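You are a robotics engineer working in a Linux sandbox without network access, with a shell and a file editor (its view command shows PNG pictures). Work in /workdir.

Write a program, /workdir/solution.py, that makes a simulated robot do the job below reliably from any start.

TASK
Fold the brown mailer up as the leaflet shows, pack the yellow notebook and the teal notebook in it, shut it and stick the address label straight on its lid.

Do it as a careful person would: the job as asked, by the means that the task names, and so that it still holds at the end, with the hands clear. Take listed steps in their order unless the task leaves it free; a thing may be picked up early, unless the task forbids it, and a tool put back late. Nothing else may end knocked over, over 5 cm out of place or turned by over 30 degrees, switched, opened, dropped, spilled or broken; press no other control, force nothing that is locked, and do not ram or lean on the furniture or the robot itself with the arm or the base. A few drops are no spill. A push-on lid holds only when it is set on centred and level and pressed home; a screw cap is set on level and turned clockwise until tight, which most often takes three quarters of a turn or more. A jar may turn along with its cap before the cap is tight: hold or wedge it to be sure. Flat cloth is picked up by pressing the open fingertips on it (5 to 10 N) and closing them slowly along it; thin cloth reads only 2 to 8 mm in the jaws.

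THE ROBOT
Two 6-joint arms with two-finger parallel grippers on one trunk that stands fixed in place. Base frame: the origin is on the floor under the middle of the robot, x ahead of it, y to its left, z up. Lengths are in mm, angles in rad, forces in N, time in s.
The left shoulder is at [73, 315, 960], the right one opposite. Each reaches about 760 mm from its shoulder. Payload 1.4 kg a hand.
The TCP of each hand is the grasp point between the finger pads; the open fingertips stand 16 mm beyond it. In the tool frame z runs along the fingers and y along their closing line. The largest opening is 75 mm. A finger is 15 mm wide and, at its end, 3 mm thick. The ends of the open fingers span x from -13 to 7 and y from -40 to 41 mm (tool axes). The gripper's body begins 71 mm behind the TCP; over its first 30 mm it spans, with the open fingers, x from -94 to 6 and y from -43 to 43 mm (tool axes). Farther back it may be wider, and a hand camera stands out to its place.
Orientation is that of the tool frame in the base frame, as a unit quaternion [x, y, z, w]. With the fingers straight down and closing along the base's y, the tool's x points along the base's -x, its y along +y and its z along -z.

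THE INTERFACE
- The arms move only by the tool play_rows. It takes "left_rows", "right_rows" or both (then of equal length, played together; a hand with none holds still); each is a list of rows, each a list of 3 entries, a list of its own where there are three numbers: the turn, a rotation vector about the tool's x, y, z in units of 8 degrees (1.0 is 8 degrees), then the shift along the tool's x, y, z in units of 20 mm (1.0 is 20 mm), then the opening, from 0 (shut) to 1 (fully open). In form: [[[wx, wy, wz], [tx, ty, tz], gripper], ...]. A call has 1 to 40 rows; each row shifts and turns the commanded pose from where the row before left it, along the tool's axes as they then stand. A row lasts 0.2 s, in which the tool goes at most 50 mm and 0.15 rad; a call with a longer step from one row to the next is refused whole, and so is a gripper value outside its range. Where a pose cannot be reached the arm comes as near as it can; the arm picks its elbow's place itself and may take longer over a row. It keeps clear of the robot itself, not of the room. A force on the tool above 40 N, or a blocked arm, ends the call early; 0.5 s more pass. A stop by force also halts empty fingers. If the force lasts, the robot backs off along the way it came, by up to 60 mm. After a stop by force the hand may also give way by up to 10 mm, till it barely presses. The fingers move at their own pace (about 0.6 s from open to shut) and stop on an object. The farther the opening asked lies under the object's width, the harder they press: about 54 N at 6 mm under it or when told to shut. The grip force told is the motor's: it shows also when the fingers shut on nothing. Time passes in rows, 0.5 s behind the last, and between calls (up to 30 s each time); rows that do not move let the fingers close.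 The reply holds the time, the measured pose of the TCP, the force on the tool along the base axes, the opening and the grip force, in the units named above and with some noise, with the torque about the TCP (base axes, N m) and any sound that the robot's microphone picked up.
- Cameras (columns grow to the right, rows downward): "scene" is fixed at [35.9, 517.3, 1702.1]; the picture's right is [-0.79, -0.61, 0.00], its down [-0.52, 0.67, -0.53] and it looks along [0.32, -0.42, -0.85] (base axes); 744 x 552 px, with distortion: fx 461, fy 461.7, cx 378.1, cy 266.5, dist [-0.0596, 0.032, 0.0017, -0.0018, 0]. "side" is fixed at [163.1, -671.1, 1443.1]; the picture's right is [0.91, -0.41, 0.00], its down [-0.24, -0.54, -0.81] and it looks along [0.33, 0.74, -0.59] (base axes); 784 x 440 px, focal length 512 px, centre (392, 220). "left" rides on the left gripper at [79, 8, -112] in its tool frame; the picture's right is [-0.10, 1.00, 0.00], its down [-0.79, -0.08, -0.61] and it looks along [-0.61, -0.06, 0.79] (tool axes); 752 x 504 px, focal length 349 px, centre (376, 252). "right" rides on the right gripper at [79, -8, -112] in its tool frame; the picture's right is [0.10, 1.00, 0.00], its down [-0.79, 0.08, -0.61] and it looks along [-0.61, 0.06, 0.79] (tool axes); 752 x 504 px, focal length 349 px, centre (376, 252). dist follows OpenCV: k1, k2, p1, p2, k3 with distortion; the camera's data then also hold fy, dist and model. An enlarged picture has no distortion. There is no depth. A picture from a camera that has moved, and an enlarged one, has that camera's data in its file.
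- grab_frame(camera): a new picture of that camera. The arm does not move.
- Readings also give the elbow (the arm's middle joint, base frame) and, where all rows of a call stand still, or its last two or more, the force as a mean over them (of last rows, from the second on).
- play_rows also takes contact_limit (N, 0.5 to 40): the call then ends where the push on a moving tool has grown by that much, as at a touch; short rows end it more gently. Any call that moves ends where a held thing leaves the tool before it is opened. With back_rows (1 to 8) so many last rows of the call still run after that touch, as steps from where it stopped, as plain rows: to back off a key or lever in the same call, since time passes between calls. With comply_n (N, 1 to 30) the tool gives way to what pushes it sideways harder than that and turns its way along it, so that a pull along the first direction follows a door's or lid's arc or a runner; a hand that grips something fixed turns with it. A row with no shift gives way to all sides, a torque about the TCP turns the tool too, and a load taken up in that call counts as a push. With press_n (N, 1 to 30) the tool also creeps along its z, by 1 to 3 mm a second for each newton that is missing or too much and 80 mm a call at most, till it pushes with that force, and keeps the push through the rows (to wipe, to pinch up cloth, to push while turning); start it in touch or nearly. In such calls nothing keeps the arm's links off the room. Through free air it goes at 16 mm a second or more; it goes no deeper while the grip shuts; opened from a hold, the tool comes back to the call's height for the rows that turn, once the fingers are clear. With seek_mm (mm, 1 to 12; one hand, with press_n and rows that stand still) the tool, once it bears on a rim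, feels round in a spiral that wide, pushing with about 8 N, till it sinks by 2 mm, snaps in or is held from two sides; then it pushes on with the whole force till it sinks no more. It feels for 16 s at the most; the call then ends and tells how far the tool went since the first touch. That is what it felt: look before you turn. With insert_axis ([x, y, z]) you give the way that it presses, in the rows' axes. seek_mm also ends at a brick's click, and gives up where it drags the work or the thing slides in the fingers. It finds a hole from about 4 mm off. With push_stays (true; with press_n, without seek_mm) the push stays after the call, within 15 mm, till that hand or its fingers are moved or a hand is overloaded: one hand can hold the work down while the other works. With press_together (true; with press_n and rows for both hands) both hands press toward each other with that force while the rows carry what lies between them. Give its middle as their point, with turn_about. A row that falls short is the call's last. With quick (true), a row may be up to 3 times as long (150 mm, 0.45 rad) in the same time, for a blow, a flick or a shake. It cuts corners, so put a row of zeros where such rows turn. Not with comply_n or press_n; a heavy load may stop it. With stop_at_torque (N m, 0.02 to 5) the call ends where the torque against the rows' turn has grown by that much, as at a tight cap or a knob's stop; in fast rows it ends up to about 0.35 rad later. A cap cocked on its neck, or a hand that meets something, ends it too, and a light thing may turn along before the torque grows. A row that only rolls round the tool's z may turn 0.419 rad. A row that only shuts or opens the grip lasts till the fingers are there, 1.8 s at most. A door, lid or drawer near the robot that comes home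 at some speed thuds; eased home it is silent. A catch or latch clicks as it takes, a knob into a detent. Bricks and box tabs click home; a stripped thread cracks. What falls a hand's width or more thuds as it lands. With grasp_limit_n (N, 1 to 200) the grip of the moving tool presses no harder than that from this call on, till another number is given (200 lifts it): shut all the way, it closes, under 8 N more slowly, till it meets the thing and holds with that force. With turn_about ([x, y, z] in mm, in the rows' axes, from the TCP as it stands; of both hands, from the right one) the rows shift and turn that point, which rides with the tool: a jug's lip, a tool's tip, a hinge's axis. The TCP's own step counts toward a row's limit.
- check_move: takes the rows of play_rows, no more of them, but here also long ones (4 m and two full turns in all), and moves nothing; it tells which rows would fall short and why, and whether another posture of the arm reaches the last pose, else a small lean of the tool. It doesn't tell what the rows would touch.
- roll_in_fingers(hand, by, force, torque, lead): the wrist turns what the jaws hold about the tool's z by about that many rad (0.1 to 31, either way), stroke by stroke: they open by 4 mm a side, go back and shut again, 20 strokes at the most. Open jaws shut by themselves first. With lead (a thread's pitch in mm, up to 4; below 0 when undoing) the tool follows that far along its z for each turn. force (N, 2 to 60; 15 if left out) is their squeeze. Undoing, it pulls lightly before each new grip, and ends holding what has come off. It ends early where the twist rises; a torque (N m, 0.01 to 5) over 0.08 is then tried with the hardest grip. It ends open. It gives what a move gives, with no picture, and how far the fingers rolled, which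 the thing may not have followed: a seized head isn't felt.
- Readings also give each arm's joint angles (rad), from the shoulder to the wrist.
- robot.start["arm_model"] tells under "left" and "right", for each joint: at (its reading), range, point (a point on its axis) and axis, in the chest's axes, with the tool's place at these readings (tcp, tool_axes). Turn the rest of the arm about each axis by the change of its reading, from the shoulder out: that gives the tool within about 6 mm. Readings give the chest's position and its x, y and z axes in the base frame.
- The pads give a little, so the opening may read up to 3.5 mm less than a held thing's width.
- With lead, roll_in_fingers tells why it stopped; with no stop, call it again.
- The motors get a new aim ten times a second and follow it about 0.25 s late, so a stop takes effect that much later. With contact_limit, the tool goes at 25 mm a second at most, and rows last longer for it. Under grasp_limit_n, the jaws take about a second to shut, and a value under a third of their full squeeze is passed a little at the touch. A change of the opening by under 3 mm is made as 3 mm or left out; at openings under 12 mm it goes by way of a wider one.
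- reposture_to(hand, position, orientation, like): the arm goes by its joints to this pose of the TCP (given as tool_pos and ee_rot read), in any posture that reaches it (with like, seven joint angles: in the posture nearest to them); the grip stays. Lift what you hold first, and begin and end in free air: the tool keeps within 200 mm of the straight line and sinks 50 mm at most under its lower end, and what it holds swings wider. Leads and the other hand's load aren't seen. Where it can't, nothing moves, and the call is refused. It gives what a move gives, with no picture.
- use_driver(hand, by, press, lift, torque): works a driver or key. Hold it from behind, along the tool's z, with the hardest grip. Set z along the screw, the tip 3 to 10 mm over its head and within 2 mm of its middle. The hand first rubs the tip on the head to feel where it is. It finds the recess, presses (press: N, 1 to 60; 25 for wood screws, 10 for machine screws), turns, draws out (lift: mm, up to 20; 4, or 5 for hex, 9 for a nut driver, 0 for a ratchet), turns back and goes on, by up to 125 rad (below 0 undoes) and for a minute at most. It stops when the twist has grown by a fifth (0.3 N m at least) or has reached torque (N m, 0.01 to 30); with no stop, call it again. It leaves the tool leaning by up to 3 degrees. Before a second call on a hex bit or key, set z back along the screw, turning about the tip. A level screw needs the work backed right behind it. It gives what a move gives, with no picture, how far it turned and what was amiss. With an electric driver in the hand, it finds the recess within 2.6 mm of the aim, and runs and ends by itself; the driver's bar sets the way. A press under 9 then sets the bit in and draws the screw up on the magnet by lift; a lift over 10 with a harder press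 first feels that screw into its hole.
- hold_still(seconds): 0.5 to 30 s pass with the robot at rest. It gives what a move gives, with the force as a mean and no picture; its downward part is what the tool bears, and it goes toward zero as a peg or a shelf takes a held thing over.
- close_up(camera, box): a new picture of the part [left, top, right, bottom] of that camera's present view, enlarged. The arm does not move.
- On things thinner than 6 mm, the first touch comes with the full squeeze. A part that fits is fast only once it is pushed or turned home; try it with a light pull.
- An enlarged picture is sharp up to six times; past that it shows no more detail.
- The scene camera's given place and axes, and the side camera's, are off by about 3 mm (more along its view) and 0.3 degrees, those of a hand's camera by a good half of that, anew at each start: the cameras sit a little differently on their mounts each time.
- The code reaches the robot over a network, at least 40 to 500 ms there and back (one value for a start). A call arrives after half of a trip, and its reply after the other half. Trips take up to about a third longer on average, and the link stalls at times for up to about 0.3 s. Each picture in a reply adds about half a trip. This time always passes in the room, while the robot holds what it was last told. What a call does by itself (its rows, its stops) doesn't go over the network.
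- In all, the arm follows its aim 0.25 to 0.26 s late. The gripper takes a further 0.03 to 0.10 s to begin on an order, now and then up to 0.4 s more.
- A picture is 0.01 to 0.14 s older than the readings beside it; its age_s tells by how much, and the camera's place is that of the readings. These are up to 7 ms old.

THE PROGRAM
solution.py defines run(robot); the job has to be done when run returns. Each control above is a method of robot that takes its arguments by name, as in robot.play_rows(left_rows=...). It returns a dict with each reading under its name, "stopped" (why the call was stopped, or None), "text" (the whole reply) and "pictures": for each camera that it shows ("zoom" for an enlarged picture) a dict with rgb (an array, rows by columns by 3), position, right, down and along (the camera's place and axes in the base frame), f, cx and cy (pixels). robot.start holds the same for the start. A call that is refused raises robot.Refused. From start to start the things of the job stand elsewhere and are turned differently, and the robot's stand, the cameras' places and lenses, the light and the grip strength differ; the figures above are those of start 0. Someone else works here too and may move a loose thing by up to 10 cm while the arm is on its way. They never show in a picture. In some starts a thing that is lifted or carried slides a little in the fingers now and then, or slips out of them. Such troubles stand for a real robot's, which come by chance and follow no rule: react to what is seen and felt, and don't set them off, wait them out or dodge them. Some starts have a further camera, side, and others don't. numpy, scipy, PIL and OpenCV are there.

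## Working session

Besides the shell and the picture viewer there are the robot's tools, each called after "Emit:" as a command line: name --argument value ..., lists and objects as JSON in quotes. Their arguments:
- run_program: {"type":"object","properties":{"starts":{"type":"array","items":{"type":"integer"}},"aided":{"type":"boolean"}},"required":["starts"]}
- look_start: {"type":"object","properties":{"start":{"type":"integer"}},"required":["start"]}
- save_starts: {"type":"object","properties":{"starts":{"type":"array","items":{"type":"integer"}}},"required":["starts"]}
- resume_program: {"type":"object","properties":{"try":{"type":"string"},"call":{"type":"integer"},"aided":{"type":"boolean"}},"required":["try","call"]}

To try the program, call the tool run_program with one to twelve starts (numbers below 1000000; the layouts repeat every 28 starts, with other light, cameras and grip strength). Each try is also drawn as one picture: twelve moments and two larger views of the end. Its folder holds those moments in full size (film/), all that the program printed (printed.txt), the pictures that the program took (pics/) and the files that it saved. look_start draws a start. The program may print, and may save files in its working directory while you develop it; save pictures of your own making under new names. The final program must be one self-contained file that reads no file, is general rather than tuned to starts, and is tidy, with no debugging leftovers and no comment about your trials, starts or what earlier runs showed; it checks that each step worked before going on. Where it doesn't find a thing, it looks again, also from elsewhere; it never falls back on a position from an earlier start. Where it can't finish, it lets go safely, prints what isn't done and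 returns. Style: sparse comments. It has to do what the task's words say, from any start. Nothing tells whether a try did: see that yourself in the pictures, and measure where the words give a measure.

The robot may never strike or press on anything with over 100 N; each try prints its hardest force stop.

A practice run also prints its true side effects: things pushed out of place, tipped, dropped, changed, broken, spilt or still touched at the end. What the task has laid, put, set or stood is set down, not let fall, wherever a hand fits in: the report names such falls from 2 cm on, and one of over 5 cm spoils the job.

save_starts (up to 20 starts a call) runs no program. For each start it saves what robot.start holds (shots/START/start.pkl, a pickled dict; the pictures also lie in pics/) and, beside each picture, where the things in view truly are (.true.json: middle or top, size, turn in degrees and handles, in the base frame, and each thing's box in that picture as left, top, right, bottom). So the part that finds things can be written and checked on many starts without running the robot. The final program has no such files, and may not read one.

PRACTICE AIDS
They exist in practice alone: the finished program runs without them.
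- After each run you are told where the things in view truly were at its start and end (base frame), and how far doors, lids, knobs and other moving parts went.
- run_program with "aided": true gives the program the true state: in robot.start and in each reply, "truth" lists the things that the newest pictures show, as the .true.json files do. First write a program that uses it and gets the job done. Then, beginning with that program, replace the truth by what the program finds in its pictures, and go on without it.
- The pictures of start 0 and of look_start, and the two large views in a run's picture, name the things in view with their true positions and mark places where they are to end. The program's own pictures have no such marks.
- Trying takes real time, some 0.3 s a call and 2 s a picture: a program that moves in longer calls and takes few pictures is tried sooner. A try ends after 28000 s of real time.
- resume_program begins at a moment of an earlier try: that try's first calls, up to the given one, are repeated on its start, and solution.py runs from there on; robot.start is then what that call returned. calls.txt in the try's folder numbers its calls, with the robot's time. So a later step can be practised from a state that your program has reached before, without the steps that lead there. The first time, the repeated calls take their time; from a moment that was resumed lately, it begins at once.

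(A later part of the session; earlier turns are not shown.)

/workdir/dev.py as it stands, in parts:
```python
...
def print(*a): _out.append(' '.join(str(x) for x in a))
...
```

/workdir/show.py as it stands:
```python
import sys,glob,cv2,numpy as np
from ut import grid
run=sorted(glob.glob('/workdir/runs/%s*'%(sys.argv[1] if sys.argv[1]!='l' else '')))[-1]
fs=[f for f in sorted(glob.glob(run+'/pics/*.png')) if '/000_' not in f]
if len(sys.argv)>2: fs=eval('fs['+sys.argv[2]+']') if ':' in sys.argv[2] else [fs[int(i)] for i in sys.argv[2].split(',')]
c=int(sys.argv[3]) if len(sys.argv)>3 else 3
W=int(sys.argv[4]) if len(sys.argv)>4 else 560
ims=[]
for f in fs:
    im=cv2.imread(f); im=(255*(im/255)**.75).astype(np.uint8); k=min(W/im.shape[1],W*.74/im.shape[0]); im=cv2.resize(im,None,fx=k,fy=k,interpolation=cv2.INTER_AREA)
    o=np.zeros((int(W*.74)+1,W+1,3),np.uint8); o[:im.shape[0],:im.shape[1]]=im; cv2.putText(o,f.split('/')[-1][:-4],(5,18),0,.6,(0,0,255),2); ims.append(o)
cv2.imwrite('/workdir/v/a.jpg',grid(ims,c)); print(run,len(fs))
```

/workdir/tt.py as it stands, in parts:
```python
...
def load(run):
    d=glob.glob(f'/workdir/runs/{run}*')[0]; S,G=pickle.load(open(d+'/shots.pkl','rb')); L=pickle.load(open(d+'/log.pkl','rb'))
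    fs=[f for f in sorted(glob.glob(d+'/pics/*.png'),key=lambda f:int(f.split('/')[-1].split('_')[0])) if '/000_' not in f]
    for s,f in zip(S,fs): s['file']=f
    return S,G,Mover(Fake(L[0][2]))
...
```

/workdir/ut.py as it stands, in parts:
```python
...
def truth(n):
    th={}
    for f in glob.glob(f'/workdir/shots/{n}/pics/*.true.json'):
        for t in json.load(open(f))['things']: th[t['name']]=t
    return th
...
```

```bash
cd /workdir && sed -E 's/ t=[0-9]+//; s/ +/ /g; s/\[ /[/g' runs/062_*/notes.txt | cut -c1-200 | tail -52; ls runs/062*; grep -h "stopped" runs/05[2-9]*/notes.txt runs/06*/notes.txt | cut -c1-150
```

```text
== fold_tuck
resync right [-2.3 -0.9 -4.3]
gripped #363 B=(399.6,0.3,-89.4) |r e=[-0.7 1.5 -3.2] F=[0.6 -0.2 1. ] w=2
twisted #364 B=(399.6,0.3,-89.4) lid=-3 back=87 tuck=87 |r e=[1.1 2.3 1.9] F=[-0.3 0.5 -0.6] w=2
resync left [1.7 -0.6 1.4]
done 44s #373 B=(399.5,0.2,-89.2) lid=4 back=90 tuck=47
== nip_tuck
arc #375 B=(399.5,0.2,-89.2) lid=12 tuck=112 |r e=[-1.5 -9.8 -8.5] F=[0.9 0.5 -4.8] w=38
arc #376 B=(399.5,0.2,-89.2) lid=8 tuck=144 |r e=[-2.1 -7.6 -2.9] F=[-0.2 1.3 -4.8] w=22
wiped #377 B=(402.6,1.9,-89.5) lid=4 tuck=155 |r e=[-7.1 4.1 13.8] F=[-0.5 0.8 -4.4] w=22
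nipped #379 B=(410.5,1.2,-88.7) lid=12 tuck=172 |r e=[-5.1 -4.2 7.4] F=[-0.5 1.5 -3.3] w=6
done 45s #384 B=(409.6,0.7,-88.9) lid=5 tuck=104
== again
done 1s #385 B=(409.6,0.7,-88.9) 
== shut
lid 19 #388 B=(409.4,-0.3,-89.1) lid=12 back=92 tuck=119 |r e=[3.9 7.6 -6.6] F=[-0. -1.2 -2.2] w=28
lid 34 #389 B=(409.4,-0.3,-89.1) lid=24 tuck=121 |r e=[2.5 13.9 0.5] F=[-0.6 -1.7 -3.2] w=28
lid 48 #390 B=(409.4,-0.3,-89.1) lid=41 tuck=119 |r e=[1. 9.9 1.6] F=[-0.4 -1.4 -3. ] w=28
lid 63 #391 B=(409.4,-0.3,-89.1) lid=63 tuck=114 |r e=[0.8 2.8 -4.4] F=[0.3 -0.5 -1.6] w=28
lid 77 #392 B=(409.4,-0.3,-89.1) lid=78 tuck=103 |r e=[0.2 5.2 -2.5] F=[0.2 -0.9 -1.4] w=32
lid 92 #393 B=(409.4,-0.3,-89.1) lid=91 front=89 |r e=[0.2 6.7 0.7] F=[-0.5 -0.8 -3.6] w=38
press 6 #396 B=(409.4,-0.3,-89.1) |r e=[0.8 6.6 0.4] F=[-0.4 -1.1 -5.6] w=38
press 12 #397 B=(409.4,-0.3,-89.1) |r e=[1.4 6.7 -0.5] F=[-0.5 -1.2 -10.8] w=38
off #399 B=(409.5,-0.3,-89.1) lid=90 |r e=[-1.9 2.5 -1.9] F=[0.3 -0.5 1. ] w=38
later #403 B=(409.5,-0.4,-89.1) 
done 63s #404 B=(409.5,-0.4,-89.1) 
== fake_label
done 1s #405 B=(409.5,-0.4,-89.1) 
== take_label
fit right [49.3 -30.5 35.3] 8.9
gripped L[282. -278. 846.] yaw-113.0 tilt0 #410 B=(409.4,-0.3,-89.1) |r e=[2. 2.7 15.6] F=[8.5 2.9 -10.3] w=0
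peel L[281. -277. 846.] yaw-112.0 tilt0 #413 B=(409.4,-0.3,-89.1) |r e=[1.5 3.6 4. ] F=[0.5 -0.5 -2.2] w=0
peel L[268. -268. 852.] yaw-112.0 tilt20 #415 B=(409.4,-0.3,-89.1) |r e=[-2.8 0.7 -1.6] F=[2.5 0.5 -1.6] w=0
peel L[256. -263. 865.] yaw-112.0 tilt42 #417 B=(409.4,-0.3,-89.1) |r e=[-1.9 0.9 -2.2] F=[1.2 0. -0.4] w=0
peel L[247. -260. 885.] yaw-112.0 tilt53 #419 B=(409.5,-0.3,-89.1) |r e=[-2. 1.1 -1.4] F=[1.4 0.1 -0.6] w=0
done 30s #421 B=(409.5,-0.3,-89.1) 
== stick_label
above L[423. 3. 875.] yaw-88.0 tilt40 #422 B=(409.5,-0.4,-89.0) |r e=[-1.4 1.5 0.1] F=[-0.5 1.5 -0.9] w=0
down 50 L[422. 4. 841.] yaw-88.0 tilt41 #427 B=(409.5,-0.4,-89.0) |r e=[-1.6 1.6 1.8] F=[-0.2 1.3 -1.2] w=0
down 35 L[418. 5. 834.] yaw-88.0 tilt26 #429 B=(409.5,-0.4,-89.0) lid=72 |r e=[-3.1 2.9 2. ] F=[0.5 0.2 -0.9] w=0
down 20 L[416. 5. 827.] yaw-88.0 tilt10 #431 B=(409.5,-0.4,-89.0) lid=79 |r e=[-3.2 4.4 4.5] F=[0.3 0.1 -1. ] w=0
down 5 L[414. 5. 820.] yaw-88.0 tilt1 #433 B=(409.2,-0.4,-89.1) lid=87 |r e=[-2.5 5.1 7.4] F=[0.5 -0.6 -1.4] w=0
fit left [-2.2 24.7 -28.5 18.3 331.9] 20.0
held L[413. 3. 820.] yaw-87.0 tilt1 #437 B=(408.4,-1.9,-88.6) |r e=[-1.2 4.1 7.1] F=[0.1 -0. -1.2] w=0 |l e=[-4.1 -2.9 -1.8] F=[-0.3 0.4 -4.5] w=0
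back -10 L[411. 3. 814.] yaw-88.0 tilt1 #441 B=(407.6,-1.9,-88.8) |r e=[-3.6 4.4 4. ] F=[0.1 0.5 -1.2] w=15
back -20 L[411. 3. 811.] yaw-88.0 tilt0 #442 B=(407.6,-1.9,-88.8) lid=88 |r e=[-2.5 4.4 3.5] F=[0.3 -0.1 -1.1] w=15
back -35 L[411. 3. 810.] yaw-88.0 tilt1 #443 B=(407.6,-1.9,-88.8) lid=90 |r e=[-2.1 5. 0. ] F=[-0.4 0. -0.7] w=15
wipe 0 L[410. 3. 809.] yaw-88.0 tilt3 #447 B=(407.6,-1.9,-88.8) lid=91 |l e=[-3.1 12.5 -2.8] F=[-0. -1.8 -4.1] w=0
wipe -20 L[402. 1. 809.] yaw-87.0 tilt3 #448 B=(399.1,-3.4,-88.9) |l e=[-2. 12.6 -3.3] F=[-0.1 -1.8 -3.5] w=0
wipe -38 L[391. 1. 809.] yaw-84.0 tilt3 #449 B=(388.4,-4.3,-85.1) |l e=[-1.9 9.5 -3.8] F=[0.2 -1.2 -3.8] w=0
end {'name': 'address label', 'centre': [391.0, 1.0, 810.0], 'size': [60.0, 85.0, 0.0], 'yaw': -84.0, 'tilt': 2, 'foot_top_z': [808.0, 811.0]} #453 B=(388.5,-4.4,-85.0) 
done 120s #454 B=(388.5,-4.4,-85.0) 
calls.txt
ck_21_373.pkl
ck_22_384.pkl
ck_23_385.pkl
ck_24_404.pkl
ck_25_405.pkl
ck_26_421.pkl
ck_27_454.pkl
film
film.png
log.pkl
notes.txt
pics
printed.txt
shots.pkl
solution.py
  [199] stopped in r .. stopped in row 3 (right hand): the held thing left the tool; the commanded pose is now the measured one
  [208] stopped in r .. stopped in row 3 (right hand): the held thing left the tool; the commanded pose is now the measured one
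  [330] stopped in r .. stopped in row 3 (left hand): the held thing left the tool; the commanded pose is now the measured one
```

```bash
cd /workdir && ls runs/062*/pics | grep png | tr '\n' ' '; python - <<'P'
import pickle
S,G=pickle.load(open('runs/062_start19/shots.pkl','rb'))
print([(s['n'],s['camera']) for s in S])
import ut
for n in (19,0,5):
    t=ut.truth(n)
    print([ (k,v) for k,v in t.items() if 'label' in k or 'feeder' in k])
P
```

```text
426_zoom.png 427_zoom.png 438_zoom.png 439_zoom.png 450_zoom.png 451_zoom.png 458_zoom.png 459_zoom.png 465_zoom.png 466_zoom.png 468_zoom.png 469_zoom.png 471_zoom.png 473_zoom.png 475_zoom.png 477_zoom.png 481_zoom.png 482_zoom.png 483_left.png 484_right.png 486_zoom.png 488_zoom.png 490_zoom.png 492_zoom.png 497_zoom.png 498_zoom.png 502_zoom.png 503_zoom.png 510_zoom.png 511_zoom.png [(371, 'scene'), (372, 'side'), (382, 'scene'), (383, 'side'), (394, 'scene'), (395, 'side'), (401, 'scene'), (402, 'side'), (408, 'scene'), (409, 'side'), (411, 'scene'), (412, 'side'), (414, 'side'), (416, 'side'), (418, 'side'), (420, 'side'), (423, 'scene'), (424, 'side'), (425, 'left'), (426, 'right'), (428, 'side'), (430, 'side'), (432, 'side'), (434, 'side'), (439, 'scene'), (440, 'side'), (444, 'scene'), (445, 'side'), (452, 'scene'), (453, 'side')]
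[('address label', {'name': 'address label', 'centre': [278.0, -277.0, 835.0], 'size': [60.0, 85.0, 0.0], 'yaw': -113.0, 'tilt': 0, 'foot_top_z': [834.0, 836.0]})]
[('address label', {'name': 'address label', 'centre': [429.0, -273.0, 835.0], 'size': [60.0, 85.0, 0.0], 'yaw': -84.0, 'tilt': 0, 'foot_top_z': [834.0, 836.0]}), ('label feeder', {'name': 'label feeder', 'centre': [469.0, -269.0, 797.0], 'size': [120.0, 118.0, 75.0], 'yaw': -84.0, 'tilt': 0, 'foot_top_z': [760.0, 835.0]})]
[('address label', {'name': 'address label', 'centre': [493.0, -323.0, 835.0], 'size': [60.0, 85.0, 0.0], 'yaw': -75.0, 'tilt': 0, 'foot_top_z': [834.0, 836.0], 'box': [0, 338, 43, 374]})]
```

```bash
cd /workdir && python show.py 062 8:16 3 620
```

```text
/workdir/runs/062_start19 8
```

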